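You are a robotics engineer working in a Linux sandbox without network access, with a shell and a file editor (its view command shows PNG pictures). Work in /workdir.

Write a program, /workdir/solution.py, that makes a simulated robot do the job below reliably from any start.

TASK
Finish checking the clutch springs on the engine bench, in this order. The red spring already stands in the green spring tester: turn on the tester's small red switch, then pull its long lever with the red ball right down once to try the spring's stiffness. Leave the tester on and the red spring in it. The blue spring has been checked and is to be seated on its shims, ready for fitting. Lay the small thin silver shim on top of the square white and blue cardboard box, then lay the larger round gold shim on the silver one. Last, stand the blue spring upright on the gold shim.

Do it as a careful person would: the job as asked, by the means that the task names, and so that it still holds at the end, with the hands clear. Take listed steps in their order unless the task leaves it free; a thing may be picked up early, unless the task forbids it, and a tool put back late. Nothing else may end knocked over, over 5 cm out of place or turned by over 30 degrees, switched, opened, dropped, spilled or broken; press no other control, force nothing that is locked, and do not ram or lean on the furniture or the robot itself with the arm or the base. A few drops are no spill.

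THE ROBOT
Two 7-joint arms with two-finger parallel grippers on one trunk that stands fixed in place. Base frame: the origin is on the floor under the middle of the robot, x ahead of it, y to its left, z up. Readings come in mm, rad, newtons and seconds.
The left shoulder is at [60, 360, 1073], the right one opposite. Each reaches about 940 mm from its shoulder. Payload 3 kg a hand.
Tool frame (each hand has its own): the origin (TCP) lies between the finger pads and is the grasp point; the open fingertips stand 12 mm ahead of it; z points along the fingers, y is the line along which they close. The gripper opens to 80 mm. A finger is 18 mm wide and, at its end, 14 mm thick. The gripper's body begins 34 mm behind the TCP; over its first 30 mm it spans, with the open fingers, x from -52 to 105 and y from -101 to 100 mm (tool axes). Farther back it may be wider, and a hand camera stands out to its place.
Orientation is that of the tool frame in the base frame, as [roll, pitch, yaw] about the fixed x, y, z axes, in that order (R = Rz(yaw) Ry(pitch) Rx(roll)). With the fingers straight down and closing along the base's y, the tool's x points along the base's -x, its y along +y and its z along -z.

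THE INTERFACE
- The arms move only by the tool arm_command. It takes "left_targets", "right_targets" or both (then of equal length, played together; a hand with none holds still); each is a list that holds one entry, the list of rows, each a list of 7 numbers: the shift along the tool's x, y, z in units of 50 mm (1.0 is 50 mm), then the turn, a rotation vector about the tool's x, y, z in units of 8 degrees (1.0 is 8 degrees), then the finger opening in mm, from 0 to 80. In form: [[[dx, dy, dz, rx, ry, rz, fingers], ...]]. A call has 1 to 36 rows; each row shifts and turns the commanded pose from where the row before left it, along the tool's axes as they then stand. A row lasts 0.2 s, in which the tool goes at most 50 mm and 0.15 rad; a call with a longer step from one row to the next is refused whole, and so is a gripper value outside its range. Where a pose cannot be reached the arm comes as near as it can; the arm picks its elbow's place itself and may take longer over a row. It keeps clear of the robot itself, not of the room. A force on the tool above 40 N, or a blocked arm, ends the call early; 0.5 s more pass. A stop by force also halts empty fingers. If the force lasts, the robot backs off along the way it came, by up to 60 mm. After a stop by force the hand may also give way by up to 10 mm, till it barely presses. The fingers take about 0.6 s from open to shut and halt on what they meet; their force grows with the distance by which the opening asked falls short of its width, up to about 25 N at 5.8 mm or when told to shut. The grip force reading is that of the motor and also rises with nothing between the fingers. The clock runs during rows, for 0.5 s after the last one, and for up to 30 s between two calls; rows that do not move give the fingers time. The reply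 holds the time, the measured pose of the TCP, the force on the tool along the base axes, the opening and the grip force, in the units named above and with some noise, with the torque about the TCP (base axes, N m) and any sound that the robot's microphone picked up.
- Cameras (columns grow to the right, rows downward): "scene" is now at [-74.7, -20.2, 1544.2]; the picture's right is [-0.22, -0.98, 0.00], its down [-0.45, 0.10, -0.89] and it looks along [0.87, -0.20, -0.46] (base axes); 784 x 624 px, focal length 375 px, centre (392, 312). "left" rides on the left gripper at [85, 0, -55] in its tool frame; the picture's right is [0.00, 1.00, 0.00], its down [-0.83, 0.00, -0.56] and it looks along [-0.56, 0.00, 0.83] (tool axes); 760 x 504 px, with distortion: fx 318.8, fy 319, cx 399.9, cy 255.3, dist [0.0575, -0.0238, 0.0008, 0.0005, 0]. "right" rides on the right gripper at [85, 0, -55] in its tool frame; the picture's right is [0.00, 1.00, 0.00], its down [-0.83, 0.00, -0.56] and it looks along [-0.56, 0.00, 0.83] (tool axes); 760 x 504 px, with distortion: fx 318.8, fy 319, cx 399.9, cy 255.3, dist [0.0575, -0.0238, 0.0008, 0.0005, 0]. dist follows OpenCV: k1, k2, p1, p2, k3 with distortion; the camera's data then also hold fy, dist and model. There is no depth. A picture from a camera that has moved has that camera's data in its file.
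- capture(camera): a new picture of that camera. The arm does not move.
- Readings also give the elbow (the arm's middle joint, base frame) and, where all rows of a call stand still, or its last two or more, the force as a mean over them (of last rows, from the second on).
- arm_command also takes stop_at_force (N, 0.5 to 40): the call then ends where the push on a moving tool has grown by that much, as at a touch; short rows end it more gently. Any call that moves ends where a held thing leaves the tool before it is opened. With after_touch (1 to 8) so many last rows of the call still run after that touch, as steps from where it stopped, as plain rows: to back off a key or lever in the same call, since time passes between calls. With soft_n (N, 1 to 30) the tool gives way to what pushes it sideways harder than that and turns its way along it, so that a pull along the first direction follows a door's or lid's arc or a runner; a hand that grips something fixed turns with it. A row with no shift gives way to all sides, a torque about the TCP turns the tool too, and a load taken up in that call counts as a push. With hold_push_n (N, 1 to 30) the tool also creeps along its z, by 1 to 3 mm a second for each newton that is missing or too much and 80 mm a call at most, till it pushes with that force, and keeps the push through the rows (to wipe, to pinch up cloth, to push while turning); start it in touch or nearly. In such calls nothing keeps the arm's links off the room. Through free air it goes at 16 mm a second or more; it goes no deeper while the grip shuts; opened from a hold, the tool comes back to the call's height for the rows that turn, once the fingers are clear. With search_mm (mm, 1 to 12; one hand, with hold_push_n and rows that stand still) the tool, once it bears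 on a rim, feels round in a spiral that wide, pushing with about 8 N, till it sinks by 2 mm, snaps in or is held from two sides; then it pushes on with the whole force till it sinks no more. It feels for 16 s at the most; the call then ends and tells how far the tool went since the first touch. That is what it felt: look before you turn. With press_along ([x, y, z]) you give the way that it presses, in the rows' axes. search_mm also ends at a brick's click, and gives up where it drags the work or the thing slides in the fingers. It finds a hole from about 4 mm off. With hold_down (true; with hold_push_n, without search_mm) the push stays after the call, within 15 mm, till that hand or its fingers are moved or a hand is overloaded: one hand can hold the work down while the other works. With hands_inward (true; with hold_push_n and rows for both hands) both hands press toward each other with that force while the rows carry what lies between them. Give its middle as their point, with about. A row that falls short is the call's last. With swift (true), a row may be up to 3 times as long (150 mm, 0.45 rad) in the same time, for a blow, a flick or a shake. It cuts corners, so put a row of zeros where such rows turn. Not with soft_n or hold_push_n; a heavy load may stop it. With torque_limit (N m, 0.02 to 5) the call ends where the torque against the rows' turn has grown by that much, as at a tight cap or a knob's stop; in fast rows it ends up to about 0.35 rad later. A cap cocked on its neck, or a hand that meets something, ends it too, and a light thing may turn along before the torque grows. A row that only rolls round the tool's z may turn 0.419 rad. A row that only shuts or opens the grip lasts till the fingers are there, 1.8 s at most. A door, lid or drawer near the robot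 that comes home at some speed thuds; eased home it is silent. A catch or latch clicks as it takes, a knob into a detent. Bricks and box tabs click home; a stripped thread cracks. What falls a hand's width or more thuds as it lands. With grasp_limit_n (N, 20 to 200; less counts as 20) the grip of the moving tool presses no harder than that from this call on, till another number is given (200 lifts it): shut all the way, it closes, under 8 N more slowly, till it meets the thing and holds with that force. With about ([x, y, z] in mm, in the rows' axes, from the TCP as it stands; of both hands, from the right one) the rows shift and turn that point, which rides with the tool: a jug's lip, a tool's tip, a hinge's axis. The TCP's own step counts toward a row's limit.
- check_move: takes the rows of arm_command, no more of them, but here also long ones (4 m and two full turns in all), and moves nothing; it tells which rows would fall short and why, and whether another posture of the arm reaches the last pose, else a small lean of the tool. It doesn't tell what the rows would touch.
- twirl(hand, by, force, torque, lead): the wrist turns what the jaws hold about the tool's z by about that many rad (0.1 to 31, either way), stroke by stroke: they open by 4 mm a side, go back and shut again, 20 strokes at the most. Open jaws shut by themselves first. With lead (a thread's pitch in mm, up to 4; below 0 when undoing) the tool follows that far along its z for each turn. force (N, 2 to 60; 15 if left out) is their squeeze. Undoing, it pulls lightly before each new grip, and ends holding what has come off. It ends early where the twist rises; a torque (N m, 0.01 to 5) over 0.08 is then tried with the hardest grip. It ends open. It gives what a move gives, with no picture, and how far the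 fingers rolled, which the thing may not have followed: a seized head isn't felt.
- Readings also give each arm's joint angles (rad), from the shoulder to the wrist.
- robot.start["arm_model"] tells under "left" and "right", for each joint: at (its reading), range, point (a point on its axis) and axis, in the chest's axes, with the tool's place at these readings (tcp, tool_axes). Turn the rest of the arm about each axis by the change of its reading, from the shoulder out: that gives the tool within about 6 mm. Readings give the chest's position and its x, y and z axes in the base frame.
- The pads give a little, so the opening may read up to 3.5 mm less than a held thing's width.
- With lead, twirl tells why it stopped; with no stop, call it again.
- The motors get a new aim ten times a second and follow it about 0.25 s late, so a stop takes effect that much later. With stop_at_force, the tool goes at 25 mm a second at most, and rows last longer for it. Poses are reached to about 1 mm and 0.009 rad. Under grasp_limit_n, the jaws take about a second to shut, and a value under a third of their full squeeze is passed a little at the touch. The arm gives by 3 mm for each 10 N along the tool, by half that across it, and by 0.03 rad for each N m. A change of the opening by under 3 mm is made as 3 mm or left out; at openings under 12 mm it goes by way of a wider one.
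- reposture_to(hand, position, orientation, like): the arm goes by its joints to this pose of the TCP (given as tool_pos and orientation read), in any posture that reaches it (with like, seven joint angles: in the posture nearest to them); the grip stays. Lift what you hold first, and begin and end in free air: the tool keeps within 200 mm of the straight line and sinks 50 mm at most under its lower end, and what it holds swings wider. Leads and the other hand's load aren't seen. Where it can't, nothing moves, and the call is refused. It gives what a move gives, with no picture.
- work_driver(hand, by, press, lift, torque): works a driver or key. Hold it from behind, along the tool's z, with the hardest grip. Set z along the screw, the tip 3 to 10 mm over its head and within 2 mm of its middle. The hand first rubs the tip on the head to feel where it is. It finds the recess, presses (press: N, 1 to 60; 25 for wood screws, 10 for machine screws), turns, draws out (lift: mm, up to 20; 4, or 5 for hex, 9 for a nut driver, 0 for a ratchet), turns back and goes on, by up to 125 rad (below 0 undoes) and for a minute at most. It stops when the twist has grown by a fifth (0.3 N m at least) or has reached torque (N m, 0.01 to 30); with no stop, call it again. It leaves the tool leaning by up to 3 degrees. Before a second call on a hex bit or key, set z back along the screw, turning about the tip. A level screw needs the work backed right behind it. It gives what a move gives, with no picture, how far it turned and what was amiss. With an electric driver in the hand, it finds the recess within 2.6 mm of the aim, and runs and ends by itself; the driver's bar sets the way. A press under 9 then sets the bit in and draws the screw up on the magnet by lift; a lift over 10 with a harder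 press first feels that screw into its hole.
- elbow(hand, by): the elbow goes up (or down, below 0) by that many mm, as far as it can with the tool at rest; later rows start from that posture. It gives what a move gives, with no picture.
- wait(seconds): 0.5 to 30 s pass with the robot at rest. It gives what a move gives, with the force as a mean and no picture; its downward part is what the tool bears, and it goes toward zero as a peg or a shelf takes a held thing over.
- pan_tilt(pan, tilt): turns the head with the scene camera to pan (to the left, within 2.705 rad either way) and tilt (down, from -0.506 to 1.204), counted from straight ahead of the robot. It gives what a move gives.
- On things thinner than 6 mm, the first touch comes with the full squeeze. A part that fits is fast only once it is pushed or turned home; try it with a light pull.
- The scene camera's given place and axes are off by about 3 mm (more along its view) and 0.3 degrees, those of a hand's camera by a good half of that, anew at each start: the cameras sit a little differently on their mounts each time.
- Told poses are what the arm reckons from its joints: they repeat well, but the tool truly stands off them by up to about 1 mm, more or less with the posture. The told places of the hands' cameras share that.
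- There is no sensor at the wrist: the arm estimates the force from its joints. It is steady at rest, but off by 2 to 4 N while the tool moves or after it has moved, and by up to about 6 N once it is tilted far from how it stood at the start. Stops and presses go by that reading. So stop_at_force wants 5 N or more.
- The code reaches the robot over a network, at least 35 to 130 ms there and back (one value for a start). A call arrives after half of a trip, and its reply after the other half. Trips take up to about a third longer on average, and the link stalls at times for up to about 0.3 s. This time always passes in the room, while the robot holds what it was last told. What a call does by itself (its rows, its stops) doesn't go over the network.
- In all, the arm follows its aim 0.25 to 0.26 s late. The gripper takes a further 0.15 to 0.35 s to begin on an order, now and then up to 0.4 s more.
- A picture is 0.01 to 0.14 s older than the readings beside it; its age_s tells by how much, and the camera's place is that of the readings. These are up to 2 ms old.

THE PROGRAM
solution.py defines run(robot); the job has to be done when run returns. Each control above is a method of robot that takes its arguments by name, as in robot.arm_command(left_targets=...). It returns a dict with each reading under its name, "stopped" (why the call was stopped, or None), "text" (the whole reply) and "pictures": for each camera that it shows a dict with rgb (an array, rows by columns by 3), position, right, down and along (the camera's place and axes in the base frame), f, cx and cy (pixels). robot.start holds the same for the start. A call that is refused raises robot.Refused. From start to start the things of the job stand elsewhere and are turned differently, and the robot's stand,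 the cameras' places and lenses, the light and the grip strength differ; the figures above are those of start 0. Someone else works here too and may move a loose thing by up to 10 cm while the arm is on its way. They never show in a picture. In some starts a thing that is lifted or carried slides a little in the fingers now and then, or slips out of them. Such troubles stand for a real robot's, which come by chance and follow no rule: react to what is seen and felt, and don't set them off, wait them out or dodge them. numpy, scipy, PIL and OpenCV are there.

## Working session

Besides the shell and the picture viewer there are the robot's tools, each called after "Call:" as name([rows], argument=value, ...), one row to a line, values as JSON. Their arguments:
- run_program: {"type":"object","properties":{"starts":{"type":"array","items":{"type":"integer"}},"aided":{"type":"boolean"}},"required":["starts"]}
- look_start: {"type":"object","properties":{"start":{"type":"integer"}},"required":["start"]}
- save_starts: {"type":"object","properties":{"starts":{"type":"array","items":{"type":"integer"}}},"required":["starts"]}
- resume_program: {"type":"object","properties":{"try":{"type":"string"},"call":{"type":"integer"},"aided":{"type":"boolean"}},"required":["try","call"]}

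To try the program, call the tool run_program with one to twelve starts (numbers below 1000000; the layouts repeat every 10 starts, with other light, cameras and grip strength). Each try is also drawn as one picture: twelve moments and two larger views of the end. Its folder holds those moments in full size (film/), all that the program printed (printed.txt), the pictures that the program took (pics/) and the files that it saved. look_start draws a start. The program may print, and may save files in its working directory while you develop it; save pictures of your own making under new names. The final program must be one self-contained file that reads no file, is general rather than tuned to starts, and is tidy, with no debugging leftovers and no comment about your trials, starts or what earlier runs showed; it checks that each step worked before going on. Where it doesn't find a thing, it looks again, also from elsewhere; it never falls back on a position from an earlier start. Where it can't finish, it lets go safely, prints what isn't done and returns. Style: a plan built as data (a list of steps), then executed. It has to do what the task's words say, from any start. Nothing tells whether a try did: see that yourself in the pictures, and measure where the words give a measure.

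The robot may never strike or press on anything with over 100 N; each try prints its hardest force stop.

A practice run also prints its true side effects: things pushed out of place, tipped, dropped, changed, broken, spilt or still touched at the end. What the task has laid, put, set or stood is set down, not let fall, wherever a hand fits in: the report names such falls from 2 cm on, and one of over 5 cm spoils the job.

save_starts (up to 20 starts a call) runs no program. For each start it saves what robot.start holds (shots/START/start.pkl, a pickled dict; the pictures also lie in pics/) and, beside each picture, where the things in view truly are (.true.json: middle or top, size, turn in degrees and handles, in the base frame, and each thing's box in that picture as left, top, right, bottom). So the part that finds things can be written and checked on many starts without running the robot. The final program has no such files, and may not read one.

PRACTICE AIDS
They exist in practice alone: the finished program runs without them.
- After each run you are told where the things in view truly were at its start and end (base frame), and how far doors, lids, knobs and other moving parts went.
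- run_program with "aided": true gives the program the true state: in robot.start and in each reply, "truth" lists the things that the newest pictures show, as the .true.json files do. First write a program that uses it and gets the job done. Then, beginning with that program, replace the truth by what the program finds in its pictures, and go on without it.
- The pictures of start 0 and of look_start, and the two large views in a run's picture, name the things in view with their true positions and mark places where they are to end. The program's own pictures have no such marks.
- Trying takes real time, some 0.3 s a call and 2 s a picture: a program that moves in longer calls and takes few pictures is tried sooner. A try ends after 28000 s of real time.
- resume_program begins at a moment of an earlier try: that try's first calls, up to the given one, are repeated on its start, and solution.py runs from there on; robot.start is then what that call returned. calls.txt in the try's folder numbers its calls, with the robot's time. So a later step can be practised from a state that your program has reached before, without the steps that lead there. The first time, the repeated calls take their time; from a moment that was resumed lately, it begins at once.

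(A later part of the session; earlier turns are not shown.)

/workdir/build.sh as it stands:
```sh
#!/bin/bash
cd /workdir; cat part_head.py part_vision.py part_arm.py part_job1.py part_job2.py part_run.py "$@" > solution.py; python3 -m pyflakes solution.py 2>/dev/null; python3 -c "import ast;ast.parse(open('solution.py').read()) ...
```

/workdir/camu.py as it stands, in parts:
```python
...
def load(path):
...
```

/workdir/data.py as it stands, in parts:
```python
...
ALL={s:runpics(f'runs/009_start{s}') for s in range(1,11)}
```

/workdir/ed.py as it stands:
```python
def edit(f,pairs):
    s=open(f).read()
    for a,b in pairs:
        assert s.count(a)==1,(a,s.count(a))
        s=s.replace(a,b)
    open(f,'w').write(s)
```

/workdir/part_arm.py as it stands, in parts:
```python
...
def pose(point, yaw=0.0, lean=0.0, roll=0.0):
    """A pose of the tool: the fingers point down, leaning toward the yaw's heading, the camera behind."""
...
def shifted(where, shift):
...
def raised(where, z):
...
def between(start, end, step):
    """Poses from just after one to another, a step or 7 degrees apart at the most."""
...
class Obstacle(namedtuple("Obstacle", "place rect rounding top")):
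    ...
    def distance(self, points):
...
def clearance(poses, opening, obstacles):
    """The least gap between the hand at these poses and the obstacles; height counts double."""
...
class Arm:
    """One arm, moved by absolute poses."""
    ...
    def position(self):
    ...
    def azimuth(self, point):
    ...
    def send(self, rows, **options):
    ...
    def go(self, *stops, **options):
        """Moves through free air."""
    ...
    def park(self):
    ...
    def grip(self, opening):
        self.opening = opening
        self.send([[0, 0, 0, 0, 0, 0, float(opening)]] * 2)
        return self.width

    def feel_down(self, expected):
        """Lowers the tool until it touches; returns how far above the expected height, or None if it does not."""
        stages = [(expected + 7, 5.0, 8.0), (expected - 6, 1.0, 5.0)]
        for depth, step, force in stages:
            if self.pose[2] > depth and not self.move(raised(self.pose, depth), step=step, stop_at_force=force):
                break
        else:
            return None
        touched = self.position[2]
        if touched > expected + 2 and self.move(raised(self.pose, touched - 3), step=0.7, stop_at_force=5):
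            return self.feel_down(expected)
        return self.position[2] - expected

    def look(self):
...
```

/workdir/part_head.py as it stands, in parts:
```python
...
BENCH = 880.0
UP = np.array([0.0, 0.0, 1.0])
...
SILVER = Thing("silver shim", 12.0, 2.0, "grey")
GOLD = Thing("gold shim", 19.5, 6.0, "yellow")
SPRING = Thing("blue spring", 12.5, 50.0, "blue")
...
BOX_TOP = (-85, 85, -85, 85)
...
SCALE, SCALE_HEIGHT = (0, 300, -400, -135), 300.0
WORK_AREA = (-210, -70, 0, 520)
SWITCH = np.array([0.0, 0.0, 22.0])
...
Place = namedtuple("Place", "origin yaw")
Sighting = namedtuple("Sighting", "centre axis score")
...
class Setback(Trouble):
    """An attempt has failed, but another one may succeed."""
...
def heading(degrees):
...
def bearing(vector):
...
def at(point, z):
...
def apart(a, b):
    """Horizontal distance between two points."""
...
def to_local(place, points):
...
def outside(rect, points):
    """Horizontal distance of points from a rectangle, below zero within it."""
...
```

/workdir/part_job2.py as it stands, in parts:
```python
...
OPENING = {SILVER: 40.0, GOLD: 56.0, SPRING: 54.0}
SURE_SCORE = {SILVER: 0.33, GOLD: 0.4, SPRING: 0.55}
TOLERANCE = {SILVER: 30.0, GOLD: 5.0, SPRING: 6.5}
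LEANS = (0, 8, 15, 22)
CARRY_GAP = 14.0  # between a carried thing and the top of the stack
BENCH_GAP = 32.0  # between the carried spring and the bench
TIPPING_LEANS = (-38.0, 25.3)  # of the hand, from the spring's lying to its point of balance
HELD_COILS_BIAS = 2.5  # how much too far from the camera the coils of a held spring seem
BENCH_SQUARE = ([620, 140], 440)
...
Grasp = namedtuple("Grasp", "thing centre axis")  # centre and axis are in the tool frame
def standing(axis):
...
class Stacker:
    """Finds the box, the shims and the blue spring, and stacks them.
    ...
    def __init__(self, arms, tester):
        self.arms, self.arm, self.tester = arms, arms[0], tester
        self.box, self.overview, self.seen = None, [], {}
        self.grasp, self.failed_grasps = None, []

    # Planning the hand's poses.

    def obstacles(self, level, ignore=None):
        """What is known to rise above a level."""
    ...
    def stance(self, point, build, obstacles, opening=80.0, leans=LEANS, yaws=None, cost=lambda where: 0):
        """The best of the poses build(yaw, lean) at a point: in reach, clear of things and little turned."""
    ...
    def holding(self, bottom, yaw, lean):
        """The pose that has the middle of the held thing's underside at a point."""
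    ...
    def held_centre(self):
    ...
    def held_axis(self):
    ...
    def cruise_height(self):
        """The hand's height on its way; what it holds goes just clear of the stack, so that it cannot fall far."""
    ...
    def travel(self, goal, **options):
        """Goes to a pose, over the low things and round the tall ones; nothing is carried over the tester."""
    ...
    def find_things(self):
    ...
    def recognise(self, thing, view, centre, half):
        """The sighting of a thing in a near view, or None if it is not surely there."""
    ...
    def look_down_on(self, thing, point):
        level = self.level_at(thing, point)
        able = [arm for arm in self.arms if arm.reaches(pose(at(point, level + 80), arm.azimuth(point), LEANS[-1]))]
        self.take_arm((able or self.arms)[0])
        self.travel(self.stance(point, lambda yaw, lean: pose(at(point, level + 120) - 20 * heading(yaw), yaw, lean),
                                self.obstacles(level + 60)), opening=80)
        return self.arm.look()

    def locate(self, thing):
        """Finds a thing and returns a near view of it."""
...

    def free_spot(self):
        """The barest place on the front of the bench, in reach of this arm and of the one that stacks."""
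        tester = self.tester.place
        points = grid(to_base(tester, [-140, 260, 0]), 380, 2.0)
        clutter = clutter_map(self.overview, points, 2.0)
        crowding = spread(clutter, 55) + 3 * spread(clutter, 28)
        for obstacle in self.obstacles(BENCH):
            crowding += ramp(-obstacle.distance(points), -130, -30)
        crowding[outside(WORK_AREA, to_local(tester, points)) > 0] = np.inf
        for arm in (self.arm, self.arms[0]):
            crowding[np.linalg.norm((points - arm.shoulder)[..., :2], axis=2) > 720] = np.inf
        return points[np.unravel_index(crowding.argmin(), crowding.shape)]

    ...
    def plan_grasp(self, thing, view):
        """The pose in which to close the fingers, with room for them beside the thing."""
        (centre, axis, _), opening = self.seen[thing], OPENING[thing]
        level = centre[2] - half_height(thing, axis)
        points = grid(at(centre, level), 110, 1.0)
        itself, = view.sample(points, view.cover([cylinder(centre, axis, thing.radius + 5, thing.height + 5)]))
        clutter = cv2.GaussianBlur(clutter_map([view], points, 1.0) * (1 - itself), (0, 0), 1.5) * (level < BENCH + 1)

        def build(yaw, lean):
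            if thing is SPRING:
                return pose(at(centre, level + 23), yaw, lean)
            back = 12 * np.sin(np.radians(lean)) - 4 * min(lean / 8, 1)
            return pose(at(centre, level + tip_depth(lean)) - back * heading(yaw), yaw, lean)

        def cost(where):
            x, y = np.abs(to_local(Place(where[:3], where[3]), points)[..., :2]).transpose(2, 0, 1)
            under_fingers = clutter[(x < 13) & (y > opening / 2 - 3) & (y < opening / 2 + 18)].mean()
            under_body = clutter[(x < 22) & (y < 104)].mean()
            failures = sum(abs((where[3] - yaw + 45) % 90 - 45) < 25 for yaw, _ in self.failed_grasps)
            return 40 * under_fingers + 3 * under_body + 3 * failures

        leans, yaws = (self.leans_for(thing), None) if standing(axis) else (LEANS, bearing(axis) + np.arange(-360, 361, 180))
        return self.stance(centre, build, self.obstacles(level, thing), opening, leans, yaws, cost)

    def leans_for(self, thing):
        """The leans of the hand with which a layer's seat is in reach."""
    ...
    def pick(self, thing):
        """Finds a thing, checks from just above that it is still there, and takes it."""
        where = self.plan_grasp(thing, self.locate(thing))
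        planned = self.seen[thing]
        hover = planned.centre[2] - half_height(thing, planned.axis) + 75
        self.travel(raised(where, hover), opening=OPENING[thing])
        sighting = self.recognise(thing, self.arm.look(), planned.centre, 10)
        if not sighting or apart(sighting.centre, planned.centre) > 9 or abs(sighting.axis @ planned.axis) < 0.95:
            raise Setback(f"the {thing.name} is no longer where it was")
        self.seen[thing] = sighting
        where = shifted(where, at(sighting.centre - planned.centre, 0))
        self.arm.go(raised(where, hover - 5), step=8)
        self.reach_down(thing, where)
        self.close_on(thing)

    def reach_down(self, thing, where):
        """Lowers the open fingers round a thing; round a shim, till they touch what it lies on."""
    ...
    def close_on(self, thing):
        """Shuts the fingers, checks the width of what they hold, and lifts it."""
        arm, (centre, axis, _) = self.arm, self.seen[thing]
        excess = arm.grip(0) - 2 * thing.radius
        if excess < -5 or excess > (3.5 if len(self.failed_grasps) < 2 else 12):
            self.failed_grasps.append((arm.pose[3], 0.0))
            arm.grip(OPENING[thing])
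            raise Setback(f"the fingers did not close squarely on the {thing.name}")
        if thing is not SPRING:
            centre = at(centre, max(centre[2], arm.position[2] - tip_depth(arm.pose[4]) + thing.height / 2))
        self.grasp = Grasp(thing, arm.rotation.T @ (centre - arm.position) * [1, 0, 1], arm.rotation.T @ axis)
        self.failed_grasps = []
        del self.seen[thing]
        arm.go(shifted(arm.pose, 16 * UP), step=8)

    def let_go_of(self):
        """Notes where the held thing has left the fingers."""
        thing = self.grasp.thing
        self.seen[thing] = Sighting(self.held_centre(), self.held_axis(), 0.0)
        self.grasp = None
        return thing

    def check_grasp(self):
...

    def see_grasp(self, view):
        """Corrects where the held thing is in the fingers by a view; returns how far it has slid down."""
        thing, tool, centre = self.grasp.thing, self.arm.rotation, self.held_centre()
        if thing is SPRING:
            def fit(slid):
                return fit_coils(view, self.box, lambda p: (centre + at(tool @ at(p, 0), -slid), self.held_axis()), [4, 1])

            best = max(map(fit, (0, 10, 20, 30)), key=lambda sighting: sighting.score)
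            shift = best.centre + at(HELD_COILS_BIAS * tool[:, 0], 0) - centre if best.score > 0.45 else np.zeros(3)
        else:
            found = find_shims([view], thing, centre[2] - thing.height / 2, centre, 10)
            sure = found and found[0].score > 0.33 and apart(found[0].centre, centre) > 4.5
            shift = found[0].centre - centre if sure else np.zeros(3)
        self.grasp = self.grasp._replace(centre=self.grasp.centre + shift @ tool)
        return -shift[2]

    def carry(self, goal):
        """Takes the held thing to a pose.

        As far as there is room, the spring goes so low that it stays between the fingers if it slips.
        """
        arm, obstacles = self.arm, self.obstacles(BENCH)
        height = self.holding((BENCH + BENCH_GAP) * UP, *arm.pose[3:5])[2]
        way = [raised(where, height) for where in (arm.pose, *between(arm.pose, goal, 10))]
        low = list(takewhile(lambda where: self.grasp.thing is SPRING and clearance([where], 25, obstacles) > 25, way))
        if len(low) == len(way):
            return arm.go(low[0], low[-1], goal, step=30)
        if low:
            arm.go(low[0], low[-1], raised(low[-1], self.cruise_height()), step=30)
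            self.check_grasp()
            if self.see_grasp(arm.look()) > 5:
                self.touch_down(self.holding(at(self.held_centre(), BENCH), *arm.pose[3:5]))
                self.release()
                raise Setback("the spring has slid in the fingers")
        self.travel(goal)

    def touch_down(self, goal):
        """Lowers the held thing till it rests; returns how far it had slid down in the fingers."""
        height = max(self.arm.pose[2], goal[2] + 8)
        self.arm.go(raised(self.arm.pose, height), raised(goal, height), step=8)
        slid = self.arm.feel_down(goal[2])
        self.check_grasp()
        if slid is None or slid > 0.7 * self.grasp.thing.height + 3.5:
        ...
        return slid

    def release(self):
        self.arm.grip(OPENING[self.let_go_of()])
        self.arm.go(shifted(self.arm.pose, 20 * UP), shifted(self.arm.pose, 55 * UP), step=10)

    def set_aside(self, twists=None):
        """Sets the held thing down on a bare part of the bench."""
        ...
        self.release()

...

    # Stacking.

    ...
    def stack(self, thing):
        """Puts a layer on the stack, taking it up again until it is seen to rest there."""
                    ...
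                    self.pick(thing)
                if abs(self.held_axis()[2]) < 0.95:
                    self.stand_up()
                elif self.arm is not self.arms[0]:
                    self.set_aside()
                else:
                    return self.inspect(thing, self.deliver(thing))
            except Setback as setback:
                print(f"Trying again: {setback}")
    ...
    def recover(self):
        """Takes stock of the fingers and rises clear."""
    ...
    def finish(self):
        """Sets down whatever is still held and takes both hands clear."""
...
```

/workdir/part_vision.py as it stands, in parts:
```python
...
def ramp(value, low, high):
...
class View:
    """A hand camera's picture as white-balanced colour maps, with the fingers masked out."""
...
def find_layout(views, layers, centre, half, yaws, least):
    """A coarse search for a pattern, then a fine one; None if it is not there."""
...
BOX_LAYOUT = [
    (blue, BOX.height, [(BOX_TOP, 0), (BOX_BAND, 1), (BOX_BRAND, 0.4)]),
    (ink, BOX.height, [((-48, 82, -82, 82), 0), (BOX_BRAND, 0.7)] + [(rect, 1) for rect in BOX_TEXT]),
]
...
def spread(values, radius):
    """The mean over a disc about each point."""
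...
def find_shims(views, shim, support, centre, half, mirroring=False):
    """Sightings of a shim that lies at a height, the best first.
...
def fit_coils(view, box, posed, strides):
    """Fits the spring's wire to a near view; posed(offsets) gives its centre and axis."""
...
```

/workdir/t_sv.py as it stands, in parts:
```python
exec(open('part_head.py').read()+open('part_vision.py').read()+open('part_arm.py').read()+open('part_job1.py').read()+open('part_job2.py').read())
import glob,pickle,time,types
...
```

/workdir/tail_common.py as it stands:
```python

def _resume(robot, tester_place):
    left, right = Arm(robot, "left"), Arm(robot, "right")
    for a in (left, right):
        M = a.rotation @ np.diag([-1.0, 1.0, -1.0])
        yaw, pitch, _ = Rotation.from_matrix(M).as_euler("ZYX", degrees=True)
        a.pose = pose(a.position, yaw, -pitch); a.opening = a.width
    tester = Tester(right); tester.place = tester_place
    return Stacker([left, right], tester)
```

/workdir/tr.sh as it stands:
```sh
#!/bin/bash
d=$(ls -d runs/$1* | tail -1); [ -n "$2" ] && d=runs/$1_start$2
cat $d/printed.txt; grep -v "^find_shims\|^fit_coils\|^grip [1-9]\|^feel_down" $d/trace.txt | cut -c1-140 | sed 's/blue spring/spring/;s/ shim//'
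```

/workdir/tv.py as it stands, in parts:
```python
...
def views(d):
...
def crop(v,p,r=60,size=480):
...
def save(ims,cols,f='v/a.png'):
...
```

Call:
resume_program(try="015_start32", call=129, aided=true)

```text
start 32: the program ran to its end; ended at 249 s after 18 calls; force stops 0; side effects: clutch spring tipped; picture: runs/024_start32/film.png
truly, at the start (base frame, mm): spring tester switch middle [768.0, -170.0, 902.0], turned to 0.0 degrees (shut 0.0, open 90.0); spring tester lever middle [872.0, -165.0, 1183.0], turned to -0.0 degrees (shut 0.0, open 80.0); 2.00 mm valve shim middle [642.0, 123.0, 881.0], turned 145.0 degrees; clutch kit box middle [786.0, 119.0, 905.0], turned -158.0 degrees; ride height shim middle [680.0, 421.0, 883.0], turned 107.0 degrees; clutch spring middle [530.0, -69.0, 892.0], turned -10.0 degrees
truly, at the end (base frame, mm): spring tester switch middle [768.0, -170.0, 902.0], turned to 90.0 degrees (shut 0.0, open 90.0); spring tester lever middle [872.0, -165.0, 1183.0], turned to -0.0 degrees (shut 0.0, open 80.0); clutch kit box middle [786.0, 119.0, 905.0], turned -158.0 degrees; ride height shim middle [791.0, 119.0, 935.0], turned 81.0 degrees; clutch spring middle [602.0, 178.0, 892.0], turned -98.0 degrees; upper coils middle [606.0, 203.0, 892.0], slid to -0.0 (shut 0.0, open 14.0); ink pad middle [790.0, 480.0, 888.0], turned -90.0 degrees; job card pad middle [600.0, 560.0, 884.0], turned -94.0 degrees; valves drawer middle [687.0, 285.0, 724.0], slid to 0.0 (shut 0.0, open 377.0); inlet valve middle [588.0, 352.0, 721.0], turned -86.0 degrees; rubber stamp middle [800.0, 610.0, 919.0], turned -90.0 degrees; cylinder head middle [633.0, -470.0, 925.0], turned 98.0 degrees; 2.75 drawer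 middle [1042.0, 281.0, 1054.0], slid to 0.0 (shut 0.0, open 115.0); inlet valve middle [585.0, 482.0, 721.0], turned -90.0 degrees; 3.05 drawer middle [1042.0, 281.0, 1127.0], slid to -0.0 (shut 0.0, open 115.0); 2.45 drawer middle [1042.0, 281.0, 981.0], slid to -0.0 (shut 0.0, open 115.0)
truly, parts that move: spring tester switch turns from 0 (shut) to 90 (open) degrees: 0 at the start, 0 to 90 on the way, 90 at the end; spring tester lever turns from 0 (shut) to 80 (open) degrees: -0 at the start, -0 to -0 on the way, -0 at the end; upper coils slides from 0 (shut) to 14 (open) mm: -0 at the start, -0 to -0 on the way, -0 at the end; valves drawer slides from 0 (shut) to 377 (open) mm: 0 at the start, 0 to 0 on the way, 0 at the end; buckets drawer slides from 0 (shut) to 377 (open) mm: 0 at the start, 0 to 0 on the way, 0 at the end; cams drawer slides from 0 (shut) to 377 (open) mm: 0 at the start, 0 to 0 on the way, 0 at the end; 2.45 drawer slides from 0 (shut) to 115 (open) mm: -0 at the start, -0 to -0 on the way, -0 at the end; 2.15 drawer slides from 0 (shut) to 115 (open) mm: -0 at the start, -0 to -0 on the way, -0 at the end
start [-1.5  2.1  1.5] [617.4 282.  958.8] 54.5 [('spring', [616.0, 271.0, 892.0], 90, None, [880.0, 905.0]), (' coils', [620.0, 296.0, 892.0], None, -0.0, None)]
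lifted [-1.3  0.4  0.4] [617.7 282.8 912.9] 24.6 [('spring', [616.0, 271.0, 909.0], 90, None, [896.0, 921.0]), (' coils', [619.0, 296.0, 909.0], None, -0.0, None)]
tipped [-0.9 -0.7  0.8] [622.8 311.7 919.5] 24.6 [('spring', [621.0, 302.0, 928.0], 154, None, [911.0, 945.0]), (' coils', [623.0, 313.0, 906.0], None, -0.0, None)]
touch [0.3 0.9 4. ] [621.5 311.4 910.6] 24.6 [('spring', [620.0, 302.0, 919.0], 154, None, [902.0, 936.0]), (' coils', [622.0, 313.0, 897.0], None, -0.0, None)]
open [0.4 0.8 3.5] [621.5 311.4 910.6] 53.6 [('spring', [614.0, 256.0, 893.0], 88, None, [880.0, 906.0]), (' coils', [617.0, 281.0, 894.0], None, -0.0, None)]
up [0.2 1.6 0.8] [621.7 311.6 965.2] 53.6 [('spring', [602.0, 178.0, 892.0], 90, None, [880.0, 905.0]), (' coils', [606.0, 203.0, 892.0], None, -0.0, None)]
end [-0.8 -1.1 -0.4] [ 618.5  283.1 1080. ] 53.6 [('spring', [602.0, 178.0, 892.0], 90, None, [880.0, 905.0]), (' coils', [606.0, 203.0, 892.0], None, -0.0, None)]
```

```bash
cd /workdir && cat runs/024*/printed.txt | cut -c1-260; cat runs/024*/trace.txt
```

```text
start [-1.5  2.1  1.5] [617.4 282.  958.8] 54.5 [('spring', [616.0, 271.0, 892.0], 90, None, [880.0, 905.0]), (' coils', [620.0, 296.0, 892.0], None, -0.0, None)]
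lifted [-1.3  0.4  0.4] [617.7 282.8 912.9] 24.6 [('spring', [616.0, 271.0, 909.0], 90, None, [896.0, 921.0]), (' coils', [619.0, 296.0, 909.0], None, -0.0, None)]
tipped [-0.9 -0.7  0.8] [622.8 311.7 919.5] 24.6 [('spring', [621.0, 302.0, 928.0], 154, None, [911.0, 945.0]), (' coils', [623.0, 313.0, 906.0], None, -0.0, None)]
touch [0.3 0.9 4. ] [621.5 311.4 910.6] 24.6 [('spring', [620.0, 302.0, 919.0], 154, None, [902.0, 936.0]), (' coils', [622.0, 313.0, 897.0], None, -0.0, None)]
open [0.4 0.8 3.5] [621.5 311.4 910.6] 53.6 [('spring', [614.0, 256.0, 893.0], 88, None, [880.0, 906.0]), (' coils', [617.0, 281.0, 894.0], None, -0.0, None)]
up [0.2 1.6 0.8] [621.7 311.6 965.2] 53.6 [('spring', [602.0, 178.0, 892.0], 90, None, [880.0, 905.0]), (' coils', [606.0, 203.0, 892.0], None, -0.0, None)]
end [-0.8 -1.1 -0.4] [ 618.5  283.1 1080. ] 53.6 [('spring', [602.0, 178.0, 892.0], 90, None, [880.0, 905.0]), (' coils', [606.0, 203.0, 892.0], None, -0.0, None)]
grip 0 -> 24.60
feel_down 909.88 -> 0.72
touch_down [621.8 311.3 909.9 -98.   25.3   0. ] -> 0.72
grip 54 -> 53.60
```

```bash
cd /workdir && python3 - <<'E'
from ed import edit
edit('part_head.py',[('WORK_AREA = (-210, -70, 0, 520)','WORK_AREA = (-210, -70, 0, 600)')])
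s=open('part_job2.py').read()
a=s.index('    def set_aside('); b=s.index('    # Stacking.')
s=s[:a]+'''    def set_aside(self, spot=None, yaws=None):
        """Sets the held thing down on a bare part of the bench."""
        spot = self.free_spot() if spot is None else spot
        goal = self.stance(spot, lambda yaw, lean: self.holding(spot, yaw, lean), self.obstacles(BENCH),
                           OPENING[self.grasp.thing], [self.arm.pose[4]], yaws)
        self.carry(shifted(goal, BENCH_GAP * UP))
        self.touch_down(goal)
        self.release()

    def stand_up(self):
        """Lays the fallen spring along the bench's edge where there is room, and tips it up."""
        arm, yaw = self.arm, self.tester.place.yaw - 90
        twist = yaw - bearing(self.held_axis())
        self.set_aside(self.free_spot(lane=yaw), arm.pose[3] + twist + np.array([-360, 0, 360]))
        sighting = self.recognise(SPRING, arm.look(), self.seen[SPRING].centre, 10)
        if not sighting or abs(sighting.axis @ heading(yaw)) < 0.97:
            raise Setback("the fallen spring does not lie as it was laid")
        self.seen[SPRING] = sighting
        self.tip_up(yaw + (bearing(sighting.axis) - yaw + 90) % 180 - 90)

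    def tip_up(self, yaw):
        """Raises the end of the lying spring that points along a yaw to the point of balance, and lets go.

        Its ends look alike, but it is heavier toward its foot. On that it rights itself; on its head it
        falls back and skids along the yaw, and the other end is raised next.
        """
        arm, centre, along = self.arm, self.seen[SPRING].centre, heading(yaw)
        where = pose(at(centre, BENCH + 17), yaw, TIPPING_LEANS[0])
        arm.go(raised(arm.pose, BENCH + 105), pose(at(where, BENCH + 105), yaw), raised(where, BENCH + 90),
               raised(where, BENCH + 55), opening=OPENING[SPRING])
        self.reach_down(SPRING, where)
        self.close_on(SPRING)
        balanced = self.holding(at(centre - SPRING.height / 2 * along, BENCH + 3), yaw, TIPPING_LEANS[1])
        arm.go(shifted(balanced, 12 * UP), step=15)
        self.touch_down(balanced)
        self.release()
        arm.go(raised(arm.pose, BENCH + 105), pose(at(centre, BENCH + 120), yaw))
        self.seen[SPRING], self.foot_side = Sighting(centre + 60 * along, -along, 0.0), centre + 1000 * along

'''+s[b:]
open('part_job2.py','w').write(s)
edit('part_job2.py',[
('''        self.grasp, self.failed_grasps = None, []
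''','''        self.grasp, self.failed_grasps = None, []
        self.doubted = None  # where a thing was last seen from afar, but then not from just above
        self.foot_side = np.zeros(3)  # a point toward which the foot of the spring is thought to point
'''),
('''        self.travel(self.stance(point, lambda yaw, lean: pose(at(point, level + 120) - 20 * heading(yaw), yaw, lean),
                                self.obstacles(level + 60)), opening=80)
''','''        local = to_local(self.box, point)
        outward = heading(self.box.yaw + 90 * round(bearing(local) / 90)) * (0 < outside(BOX_TOP, local) < 60)

        def cost(where):
            """From behind, the box hides what is beside it; from the front, its blue hides the spring."""
            from_behind = heading(where[3]) @ outward
            return 4 * (abs(from_behind) if thing is SPRING else max(from_behind, 0))

        self.travel(self.stance(point, lambda yaw, lean: pose(at(point, level + 120) - 20 * heading(yaw), yaw, lean),
                                self.obstacles(level + 60), cost=cost), opening=80)
'''),
('''    def free_spot(self):
        """The barest place on the front of the bench, in reach of this arm and of the one that stacks."""
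''','''    def free_spot(self, lane=None):
        """The barest place nearby on the front of the bench, in reach of this arm and of the one that stacks.

        With a lane, the way along that yaw is free as well, and the hand can face both ways along it.
        """
'''),
('''        crowding = spread(clutter, 55) + 3 * spread(clutter, 28)
        for obstacle in self.obstacles(BENCH):
            crowding += ramp(-obstacle.distance(points), -130, -30)
''','''        crowding = spread(clutter, 55) + 3 * spread(clutter, 28) + apart(points.T, self.arm.pose).T / 2000
        for obstacle in self.obstacles(BENCH):
            crowding += ramp(-obstacle.distance(points), -130, -30)
            if lane is not None:
                crowding += sum(0.3 * ramp(-obstacle.distance(points + run * heading(lane)), -60, 0) for run in (100, 200))
        if lane is not None:
            crowding[bearing((points - self.arm.shoulder).T).T < lane + 82] = np.inf
'''),
('''        """The pose in which to close the fingers, with room for them beside the thing."""
        (centre, axis, _), opening = self.seen[thing], OPENING[thing]
''','''        """The pose in which to close the fingers, with room for them beside the thing, and their opening."""
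        (centre, axis, _), opening = self.seen[thing], OPENING[thing]
'''),
('''        leans, yaws = (self.leans_for(thing), None) if standing(axis) else (LEANS, bearing(axis) + np.arange(-360, 361, 180))
        return self.stance(centre, build, self.obstacles(level, thing), opening, leans, yaws, cost)
''','''        obstacles = self.obstacles(level, thing)
        if standing(axis):
            return self.stance(centre, build, obstacles, opening, self.leans_for(thing), cost=cost), opening
        across = self.stance(centre, build, obstacles, NARROW, yaws=bearing(axis) + np.arange(-360, 361, 180))
        if clearance([across], NARROW, obstacles) > 2 and not self.failed_grasps:
            return across, NARROW
        return self.stance(centre, build, obstacles, WIDE, yaws=self.box.yaw + np.arange(-540, 180, 15), cost=cost), WIDE
'''),
('''SURE_SCORE =''','''NARROW, WIDE = 42.0, 74.0  # openings for the lying spring: across it, and askew where it lies against something
SURE_SCORE ='''),
('''        where = self.plan_grasp(thing, self.locate(thing))
''','''        where, opening = self.plan_grasp(thing, self.locate(thing))
'''),
('''opening=OPENING[thing])
        sighting = self.recognise(thing, self.arm.look(), planned.centre, 10)
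        if not sighting or apart(sighting.centre, planned.centre) > 9 or abs(sighting.axis @ planned.axis) < 0.95:
            raise Setback(f"the {thing.name} is no longer where it was")
        self.seen[thing] = sighting
        where = shifted(where, at(sighting.centre - planned.centre, 0))
''','''opening=opening)
        sighting = self.recognise(thing, self.arm.look(), planned.centre, 10)
        if sighting and apart(sighting.centre, planned.centre) < 9 and abs(sighting.axis @ planned.axis) > 0.95:
            self.seen[thing] = sighting
        elif self.doubted is None or apart(self.doubted, planned.centre) > 5:
            self.doubted = planned.centre
            raise Setback(f"the {thing.name} is no longer where it was")
        where = shifted(where, at(self.seen[thing].centre - planned.centre, 0))
'''),
('''        excess = arm.grip(0) - 2 * thing.radius
        if excess < -5 or excess > (3.5 if len(self.failed_grasps) < 2 else 12):
            self.failed_grasps.append((arm.pose[3], 0.0))
            arm.grip(OPENING[thing])
''','''        opening = arm.opening
        excess = arm.grip(0) - 2 * thing.radius
        if excess < -5 or (standing(axis) and excess > (3.5 if len(self.failed_grasps) < 2 else 12)):
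            self.failed_grasps.append((arm.pose[3], 0.0))
            arm.grip(opening)
'''),
('''        self.grasp = Grasp(thing,''','''        elif not standing(axis) and axis @ (centre - self.foot_side) < 0:
            axis = -axis
        self.grasp = Grasp(thing,'''),
('''        self.failed_grasps = []
        del''','''        self.failed_grasps, self.doubted = [], None
        del'''),
('''        thing = self.grasp.thing
        self.seen[thing] = Sighting(self.held_centre(), self.held_axis(), 0.0)
        self.grasp = None
''','''        thing, centre, axis = self.grasp.thing, self.held_centre(), self.held_axis()
        self.grasp, self.seen[thing] = None, Sighting(centre, axis, 0.0)
        if thing is SPRING:
            self.foot_side = centre - 1000 * axis
'''),
('''        self.arm.grip(OPENING[self.let_go_of()])
''','''        self.arm.grip(max(OPENING[self.let_go_of()], self.arm.width + 14))
'''),
('clearance([where], 25, obstacles) > 25','clearance([where], arm.width, obstacles) > 25'),
('''                if abs(self.held_axis()[2]) < 0.95:
                    self.stand_up()
                elif self.arm is not self.arms[0]:
                    self.set_aside()
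''','''                if self.arm is not self.arms[0]:
                    self.set_aside()
                elif self.held_axis()[2] < 0.95:
                    self.stand_up()
'''),
])
E
cat > t_fs.py <<'E'
exec(open('part_head.py').read()+open('part_vision.py').read()+open('part_arm.py').read()+open('part_job1.py').read()+open('part_job2.py').read())
import glob,pickle,time,types
from camu import load
from data import ALL
np.set_printoptions(precision=0, suppress=True, linewidth=200)
def V(p): return View(load(p['file']),p['tcp'],Rotation.from_euler('xyz',p['rpy']).as_matrix(),p['width'])
for s in range(1,11):
    P=ALL[s]; vs=[V(p) for p in P if p['tag']=='survey']
    sw=[p['truth']['spring tester switch'] for p in P if 'spring tester switch' in p['truth']][0]['pivot']
    rob=types.SimpleNamespace(start=pickle.load(open(f'shots/{s}/start.pkl','rb')))
    L,R=Arm(rob,'left'),Arm(rob,'right'); T=Place(at(sw,880),0)
    st=Stacker([L,R],types.SimpleNamespace(place=T)); st.overview=vs
    st.box=find_layout(vs,BOX_LAYOUT,*BENCH_SQUARE,range(0,360,5),0.5)
    L.pose=pose(at(st.box.origin,950)-[120,60,0]); R.pose=pose([600,-260,950])
    out=[]
    for arm,lane in ((L,None),(L,-90),(R,None)):
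        st.arm=arm; p=st.free_spot(lane); out.append('%s box %d'%(to_local(T,p)[:2],outside(BOX_TOP,to_local(st.box,p))))
        if lane: out.append('lane %d az %d'%(min(outside(BOX_TOP,to_local(st.box,p+k*heading(lane))) for k in range(0,201,10)),L.azimuth(p)))
    print(s,' | '.join(out))
E
python3 t_fs.py
```

```text
1 [-144.   58.] box 130 | [-196.  512.] box 195 | lane 60 az -2 | [-166.   16.] box 176
2 [-178.  182.] box 130 | [-160.  454.] box 130 | lane 59 az -7 | [-156.   84.] box 153
3 [-176.  198.] box 130 | [-142.  456.] box 136 | lane 56 az -7 | [-178.    6.] box 223
4 [-138.  160.] box 130 | [-154.  458.] box 193 | lane 115 az -7 | [-164.   18.] box 204
5 [-146.  320.] box 130 | [-160.  410.] box 131 | lane 131 az -7 | [-134.    0.] box 310
6 [-210.  176.] box 130 | [-210.  530.] box 145 | lane 44 az 5 | [-184.    0.] box 252
7 [-144.  356.] box 130 | [-158.  452.] box 131 | lane 131 az -7 | [-210.   22.] box 366
8 [-142.  184.] box 130 | [-166.  510.] box 217 | lane 105 az -7 | [-168.   64.] box 203
9 [-166.  302.] box 130 | [-166.  532.] box 130 | lane 70 az 5 | [-168.    0.] box 361
10 [-164.  392.] box 131 | [-164.  512.] box 237 | lane 60 az -7 | [-194.   40.] box 132
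```

```bash
cd /workdir && python3 - <<'E'
from ed import edit
edit('part_job2.py',[('> 2 and not self.failed_grasps:','> 2 and len(self.failed_grasps) % 2 == 0:'),
('yaws=self.box.yaw + np.arange(-540, 180, 15)','yaws=self.box.yaw % 15 + np.arange(-240, 240, 15)'),
('if self.arm is not self.arms[0]:\n                    self.set_aside()','if self.arm is not self.arms[0] or abs(self.grasp.axis[1]) > 0.2:\n                    self.set_aside()')])
E
./build.sh dbg.py tail_common.py tail1.py
```

```text
(no output)
```

Call:
resume_program(try="015_start32", call=116)

```text
start 32: the program ran to its end; ended at 418 s after 121 calls; force stops 0; side effects: none; picture: runs/025_start32/film.png
truly, at the start (base frame, mm): spring tester switch middle [768.0, -170.0, 902.0], turned to 0.0 degrees (shut 0.0, open 90.0); spring tester lever middle [872.0, -165.0, 1183.0], turned to -0.0 degrees (shut 0.0, open 80.0); 2.00 mm valve shim middle [642.0, 123.0, 881.0], turned 145.0 degrees; clutch kit box middle [786.0, 119.0, 905.0], turned -158.0 degrees; ride height shim middle [680.0, 421.0, 883.0], turned 107.0 degrees; clutch spring middle [530.0, -69.0, 892.0], turned -10.0 degrees
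truly, at the end (base frame, mm): spring tester switch middle [768.0, -170.0, 902.0], turned to 90.0 degrees (shut 0.0, open 90.0); spring tester lever middle [872.0, -165.0, 1183.0], turned to -0.0 degrees (shut 0.0, open 80.0); clutch kit box middle [786.0, 119.0, 905.0], turned -158.0 degrees; ride height shim middle [791.0, 119.0, 935.0], turned 81.0 degrees; clutch spring middle [791.0, 119.0, 950.0], turned 72.0 degrees; cylinder head middle [633.0, -470.0, 925.0], turned 98.0 degrees; job card pad middle [600.0, 560.0, 884.0], turned -94.0 degrees
truly, parts that move: spring tester switch turns from 0 (shut) to 90 (open) degrees: 0 at the start, 0 to 90 on the way, 90 at the end; spring tester lever turns from 0 (shut) to 80 (open) degrees: -0 at the start, -0 to -0 on the way, -0 at the end; upper coils slides from 0 (shut) to 14 (open) mm: -0 at the start, -0 to 0.1 on the way, -0 at the end; spring tester ram slides from 0 (shut) to 55 (open) mm: -0 at the start, -0 to -0 on the way, -0 at the end; valves drawer slides from 0 (shut) to 377 (open) mm: 0 at the start, 0 to 0 on the way, 0 at the end; keys drawer slides from 0 (shut) to 377 (open) mm: 0 at the start, 0 to 0 on the way, 0 at the end; spanners drawer slides from 0 (shut) to 377 (open) mm: 0 at the start, 0 to 0 on the way, 0 at the end; buckets drawer slides from 0 (shut) to 377 (open) mm: 0 at the start, 0 to 0 on the way, 0 at the end
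Trying again: the spring has slid in the fingers
Trying again: the spring has slid in the fingers
```

```bash
cd /workdir && ./tr.sh 025 | head -70
```

```text
Trying again: the spring has slid in the fingers
Trying again: the spring has slid in the fingers
find_layout  -> P([791. 119. 880.] 202.0)
find_things  -> None
recognise spring view4 [578.5  -7.6 892.5] 20 -> S([574.8  -7.  892.5] -12 0.77)
plan_grasp spring view4 -> [[574.8  -7.  903.  -12.3   0.    0. ],42.00]
recognise spring view5 [574.8  -7.  892.5] 10 -> S([575.   -6.8 892.5] -12 0.79)
grip 0 -> 24.40
free_spot  -> [615.2 286.  880. ]
touch_down [615.2 285.7 902.8 -89.6   0.    0. ] -> -0.00
recognise spring view6 [615.7 285.8 892.5] 10 -> S([615.9 285.7 892.5] 90 0.76)
grip 0 -> 24.60
touch_down [616.1 315.  909.7 -90.4  25.3   0. ] -> 0.78
tip_up -90.39 -> None
stand_up  -> None
recognise spring view7 [615.4 225.7 892.5] 20 -> S([617.6 290.  892.5] -90 0.76)
recognise spring view8 [617.6 290.  892.5] 20 -> S([617.5 289.5 892.5] 89 0.72)
plan_grasp spring view8 -> [[617.5 289.5 903.  -91.    0.    0. ],42.00]
recognise spring view9 [617.5 289.5 892.5] 10 -> S([616.2 287.4 892.5] 89 0.75)
grip 0 -> 24.50
free_spot  -> [617.2 288.  880. ]
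touch_down [617.2 288.  903.   89.9   0.    0. ] -> -0.10
recognise spring view10 [617.1 287.8 892.5] 10 -> S([616.5 288.6 892.5] 91 0.77)
grip 0 -> 24.60
touch_down [616.2 317.7 910.1 -89.4  25.3   0. ] -> -1.76
tip_up -89.42 -> None
stand_up  -> None
recognise spring view11 [617.1 228.6 892.5] 20 -> None
recognise spring view11 [617.1 228.6 892.5] 120 -> S([617.8 328.1 905. ] up 0.64)
recognise spring view12 [617.8 328.1 905. ] 20 -> S([617.6 326.5 905. ] up 0.70)
plan_grasp spring view12 -> [[617.6 326.5 903.   -3.4  15.    0. ],54.00]
recognise spring view13 [617.6 326.5 905. ] 10 -> S([617.2 326.4 905. ] up 0.75)
grip 0 -> 24.50
grip 0 -> 23.90
see_grasp view14 -> 30.00
touch_down [703.7 233.3 933.3  -9.8  15.    0. ] -> 0.60
recognise spring view15 [703.9 235.2 905. ] 20 -> S([706.4 235.4 905. ] up 0.70)
plan_grasp spring view15 -> [[706.4 235.4 903.  -25.9  15.    0. ],54.00]
recognise spring view16 [706.4 235.4 905. ] 10 -> S([707.1 234.  905. ] up 0.81)
grip 0 -> 24.50
see_grasp view17 -> 30.00
touch_down [706.9 233.8 933.1 -25.9  15.    0. ] -> -0.60
recognise spring view18 [705.6 235.2 905. ] 20 -> S([706.2 234.6 905. ] up 0.68)
plan_grasp spring view18 -> [[706.2 234.6 903.  -26.   15.    0. ],54.00]
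recognise spring view19 [706.2 234.6 905. ] 10 -> S([706.8 233.4 905. ] up 0.82)
grip 0 -> 24.50
see_grasp view20 -> -0.00
find_seat spring view21 [792.5 119.5 938. ] -> [792.5 119.5 938. ]
see_grasp view21 -> -0.00
touch_down [792.7 117.7 961.3 -18.2  15.    0. ] -> -0.50
recognise spring view22 [792.5 119.5 938. ] 10 -> S([793.8 118.7 963. ] up 0.75)
inspect spring [792.5 119.5 938. ] -> None
```

```bash
cd /workdir && cat > tail3.py <<'E'

def run(robot):
    st = _resume(robot, Place(np.array([783., -171, 880]), 0.4))
    st.arm.opening = 80
    st.recover()
    st.find_things()
    st.seen[SILVER] = Sighting(np.array([792., 120, 931]), UP, 1); st.seen[GOLD] = Sighting(np.array([792.5, 119.5, 935]), UP, 1)
    old = st.seen[SPRING]
    st.arm.park()
    helper = Stacker([st.arms[1]], st.tester); helper.box = st.box; helper.overview = st.overview; helper.seen = dict(st.seen)
    helper.leans_for = lambda thing: (0, 8)
    helper.pick(SPRING); helper.set_aside(np.array([700., -270, 880])); helper.arm.park()
    print('moved', file=_LOG)
    try:
        st.stack(SPRING)
    except Trouble as t: print('TROUBLE', t)
    st.finish()
E
./build.sh dbg.py tail_common.py tail3.py
```

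```text
(no output)
```

Call:
resume_program(try="015_start32", call=102)

```text
start 32: the program ran to its end; ended at 364 s after 95 calls; force stops 0; side effects: none; picture: runs/026_start32/film.png
truly, at the start (base frame, mm): spring tester switch middle [768.0, -170.0, 902.0], turned to 0.0 degrees (shut 0.0, open 90.0); spring tester lever middle [872.0, -165.0, 1183.0], turned to -0.0 degrees (shut 0.0, open 80.0); 2.00 mm valve shim middle [642.0, 123.0, 881.0], turned 145.0 degrees; clutch kit box middle [786.0, 119.0, 905.0], turned -158.0 degrees; ride height shim middle [680.0, 421.0, 883.0], turned 107.0 degrees; clutch spring middle [530.0, -69.0, 892.0], turned -10.0 degrees
truly, at the end (base frame, mm): spring tester switch middle [768.0, -170.0, 902.0], turned to 90.0 degrees (shut 0.0, open 90.0); spring tester lever middle [872.0, -165.0, 1183.0], turned to -0.0 degrees (shut 0.0, open 80.0); clutch kit box middle [786.0, 119.0, 905.0], turned -158.0 degrees; ride height shim middle [791.0, 119.0, 935.0], turned 81.0 degrees; clutch spring middle [793.0, 118.0, 950.0], turned -18.0 degrees; cylinder head middle [633.0, -470.0, 925.0], turned 98.0 degrees; job card pad middle [600.0, 560.0, 884.0], turned -94.0 degrees
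truly, parts that move: spring tester switch turns from 0 (shut) to 90 (open) degrees: 0 at the start, 0 to 90 on the way, 90 at the end; spring tester lever turns from 0 (shut) to 80 (open) degrees: -0 at the start, -0 to 73.1 on the way, -0 at the end; upper coils slides from 0 (shut) to 14 (open) mm: -0 at the start, -0 to 14 on the way, -0 at the end; spring tester ram slides from 0 (shut) to 55 (open) mm: -0 at the start, -0 to 50.2 on the way, -0 at the end; keys drawer slides from 0 (shut) to 377 (open) mm: 0 at the start, 0 to 0 on the way, 0 at the end; spanners drawer slides from 0 (shut) to 377 (open) mm: 0 at the start, 0 to 0 on the way, 0 at the end; 2.55 drawer slides from 0 (shut) to 115 (open) mm: -0 at the start, -0 to -0 on the way, -0 at the end; 2.25 drawer slides from 0 (shut) to 115 (open) mm: -0 at the start, -0 to -0 on the way, -0 at the end
Trying again: stopped in row 8 (left hand): the held thing left the tool; the commanded pose is now the measured one
Trying again: the fingers did not close squarely on the blue spring
```

```bash
cd /workdir && ./tr.sh 026 | head -70
```

```text
Trying again: stopped in row 8 (left hand): the held thing left the tool; the commanded pose is now the measured one
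Trying again: the fingers did not close squarely on the blue spring
find_layout  -> P([791. 119. 880.] 202.0)
find_things  -> None
recognise spring view4 [531.1 -68.1 905. ] 20 -> S([531.8 -69.7 905. ] up 0.75)
plan_grasp spring view4 -> [[531.8 -69.7 903.    1.6   0.    0. ],54.00]
recognise spring view5 [531.8 -69.7 905. ] 10 -> S([531.3 -69.4 905. ] up 0.79)
grip 0 -> 24.50
touch_down [ 700.3 -270.   902.9    8.     0.     0. ] -> -1.00
moved
recognise spring view6 [531.1 -68.1 905. ] 20 -> None
recognise spring view6 [531.1 -68.1 905. ] 120 -> None
find_layout  -> P([791. 119. 880.] 202.0)
recognise spring view10 [755.9 455.1 892.5] 20 -> None
recognise spring view10 [755.9 455.1 892.5] 120 -> None
recognise spring view11 [ 719.2 -281.4  892.5] 20 -> S([ 699.  -270.5  905. ] up 0.79)
plan_grasp spring view11 -> [[ 699.  -270.5  903.     8.    15.     0. ],54.00]
recognise spring view12 [ 699.  -270.5  905. ] 10 -> S([ 700.7 -270.4  905. ] up 0.78)
grip 0 -> 24.50
free_spot  -> [615.2 -98.  880. ]
touch_down [615.4 -97.9 903.5  25.3  15.    0. ] -> 14.30
recognise spring view13 [615.4 -98.2 905. ] 20 -> S([615.5 -98.  905. ] up 0.79)
plan_grasp spring view13 -> [[615.5 -98.  903.  -39.5  15.    0. ],54.00]
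recognise spring view14 [615.5 -98.  905. ] 10 -> S([615.5 -98.1 905. ] up 0.79)
grip 0 -> 24.60
STOP [696.5 -14.2 975.5] stopped in row 8 (left hand): the held thing left the tool; the commanded pose is now the measured one
recognise spring view15 [696.6 -14.3 976.7] 20 -> S([706.2 -20.1 905. ] up 0.76)
plan_grasp spring view15 -> [[706.2 -20.1 903.   14.5  15.    0. ],54.00]
recognise spring view16 [706.2 -20.1 905. ] 10 -> S([706.5 -18.  905. ] up 0.68)
grip 0 -> 34.40
recognise spring view17 [706.5 -18.  905. ] 20 -> S([705.8 -18.6 905. ] up 0.73)
plan_grasp spring view17 -> [[705.8 -18.6 903.   44.6  15.    0. ],54.00]
recognise spring view18 [705.8 -18.6 905. ] 10 -> S([707.7 -14.7 905. ] up 0.58)
grip 0 -> 24.50
see_grasp view19 -> -0.00
find_seat spring view20 [792.5 119.5 938. ] -> [792.5 119.5 938. ]
see_grasp view20 -> -0.00
touch_down [800.7 115.7 960.9 -18.2  15.    0. ] -> -0.23
recognise spring view21 [792.5 119.5 938. ] 10 -> S([794.7 118.5 963. ] up 0.77)
inspect spring [792.5 119.5 938. ] -> None
```

```bash
cd /workdir && cat > t_a.py <<'E'
from tv import *
V=views('runs/026_start32')
ims=[]
for n,p in ((15,(706,-20,905)),(16,(706,-20,905)),(17,(706,-20,905)),(18,(706,-20,905)),(19,None),(20,None)):
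    v=V(n)
    ims.append(crop(v,p,90,250) if p else cv2.resize(v.picture['rgb'][230:504,263:537],(250,250)))
save(ims,6)
E
python3 t_a.py; grep -B4 "see_grasp" runs/026_start32/trace.txt | cut -c1-100
```

```text
fit_coils  -> S([701.7 -19.5 976.6] up 0.65)
fit_coils  -> S([704.3 -16.9 966.6] up 0.39)
fit_coils  -> S([707.2 -15.3 956.6] up 0.00)
fit_coils  -> S([707.2 -15.3 946.6] up 0.00)
see_grasp view19 -> -0.00
--
fit_coils  -> S([810.9 114.6 977.1] up 0.66)
fit_coils  -> S([813.9 113.2 967.1] up 0.48)
fit_coils  -> S([833.7 105.9 957.1] up 0.42)
fit_coils  -> S([842.9 102.5 947.1] up 0.53)
see_grasp view20 -> -0.00
```

View /workdir/v/a.png

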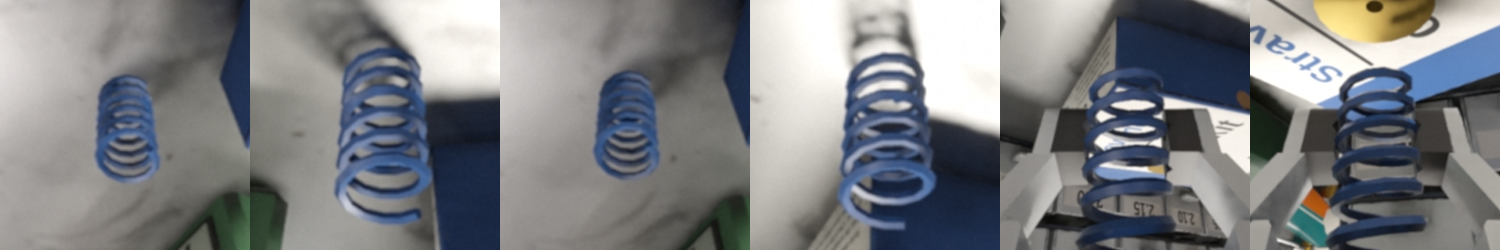

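```bash
cd /workdir && python3 - <<'E'
from ed import edit
edit('part_arm.py',[('''        self.opening = opening
        self.send([[0, 0, 0, 0, 0, 0, float(opening)]] * 2)
        return self.width
''','''        """Opens or shuts the fingers, and returns their width once they have come to rest."""
        self.opening = opening
        for _ in range(4):
            before = self.width
            self.send([[0, 0, 0, 0, 0, 0, float(opening)]] * 2)
            if abs(self.width - before) < 1:
                break
        return self.width
'''),('(expected - 6, 1.0, 5.0)','(expected - 12, 1.0, 5.0)')])
s=open('part_job2.py').read()
a=s.index('    def see_grasp('); b=s.index('    def touch_down(')
s=s[:a]+'''    def see_grasp(self, view):
        """Corrects where the held thing is in the fingers by a view; returns whether it is seen at its old height."""
        thing, tool, centre = self.grasp.thing, self.arm.rotation, self.held_centre()
        if thing is SPRING:
            found = [fit_coils(view, self.box, lambda p: (centre + at(tool @ at(p, 0), -slid), self.held_axis()), [4, 1])
                     for slid in (0, 10, 20, 30)]
            found = [fit._replace(centre=fit.centre + at(HELD_COILS_BIAS * tool[:, 0], 0)) for fit in found
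                     if fit.score > 0.45 and apart(fit.centre, centre) < 14]
        else:
            found = [fit for fit in find_shims([view], thing, centre[2] - thing.height / 2, centre, 10)[:1]
                     if fit.score > 0.33 and apart(fit.centre, centre) > 4.5]
        if not found:
            return False
        shift = max(found, key=lambda fit: fit.score).centre - centre
        self.grasp = self.grasp._replace(centre=self.grasp.centre + shift @ tool)
        return shift[2] > -5

    def carry(self, goal):
        """Takes the held thing to a pose.

        As far as there is room, the spring goes so low that it stays between the fingers if it slips.
        """
        arm, obstacles = self.arm, self.obstacles(BENCH)
        height = self.holding((BENCH + BENCH_GAP) * UP, *arm.pose[3:5])[2]
        way = [raised(where, height) for where in (arm.pose, *between(arm.pose, goal, 10))]
        low = list(takewhile(lambda where: clearance([where], arm.width, obstacles) > 25, way))
        if self.grasp.thing is SPRING and low:
            arm.go(low[0], low[-1], step=30)
            if len(low) == len(way):
                return arm.go(goal, step=30)
            self.lift_spring()
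        self.travel(goal)

    def lift_spring(self):
        """Raises the spring to the height of the stack; if it has slid in the fingers, it is set down instead."""
        arm = self.arm
        arm.go(raised(arm.pose, self.cruise_height()), step=20)
        self.check_grasp()
        if not self.see_grasp(arm.look()):
            self.touch_down(self.holding(at(self.held_centre(), BENCH), *arm.pose[3:5]))
            if arm.position[2] > BENCH + SPRING_GRIP + 6:
                self.release()
                raise Setback("the spring has slid in the fingers")

'''+s[b:]
open('part_job2.py','w').write(s)
edit('part_job2.py',[('return pose(at(centre, level + 23), yaw, lean)','return pose(at(centre, level + SPRING_GRIP), yaw, lean)'),
('CARRY_GAP =','SPRING_GRIP = 23.0  # the height of the TCP above what the spring rests on\nCARRY_GAP ='),
('''> 0.95:
            self.seen[thing] = sighting
        elif''','''> 0.95:
            self.seen[thing] = sighting if sighting.score > planned.score - 0.1 else planned
        elif''')])
E
cat > tail4.py <<'E'

def run(robot):
    st = _resume(robot, Place(np.array([783., -171, 880]), 0.4))
    st.arm.opening = 80
    st.recover()
    st.find_things()
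    shift = np.array([-40., 60, 0])
    st.box = Place(st.box.origin + shift, st.box.yaw + 10)
    st.seen[SILVER] = Sighting(np.array([792., 119, 931]) + shift, UP, 1)
    try:
        st.stack(GOLD)
        print('shift', file=_LOG)
        shift = np.array([10., -85, 0])
        st.box = Place(st.box.origin + shift, st.box.yaw)
        for t in (SILVER, GOLD): st.seen[t] = st.seen[t]._replace(centre=st.seen[t].centre + shift)
        st.stack(SPRING)
    except Trouble as t: print('TROUBLE', t)
    st.finish()
E
./build.sh dbg.py tail_common.py tail4.py; grep capture runs/015_start32/calls.txt | tr '\n' ' '
```

```text
4 7.6 s capture 6 11.1 s capture 8 14.2 s capture 10 16.2 s capture 18 30.9 s capture 21 37.9 s capture 47 93.5 s capture 52 103.9 s capture 54 106.9 s capture 56 109.8 s capture 58 117.6 s capture 60 120.6 s capture 67 131.5 s capture 74 141.4 s capture 76 144.8 s capture 78 147.0 s capture 86 160.7 s capture 88 162.9 s capture 95 175.9 s capture 102 185.6 s capture 104 189.4 s capture 106 192.6 s capture 114 205.0 s capture 116 207.9 s capture 118 210.7 s capture 129 229.4 s capture 142 255.2 s capture 144 258.0 s capture 150 267.5 s capture 157 276.9 s capture 
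```

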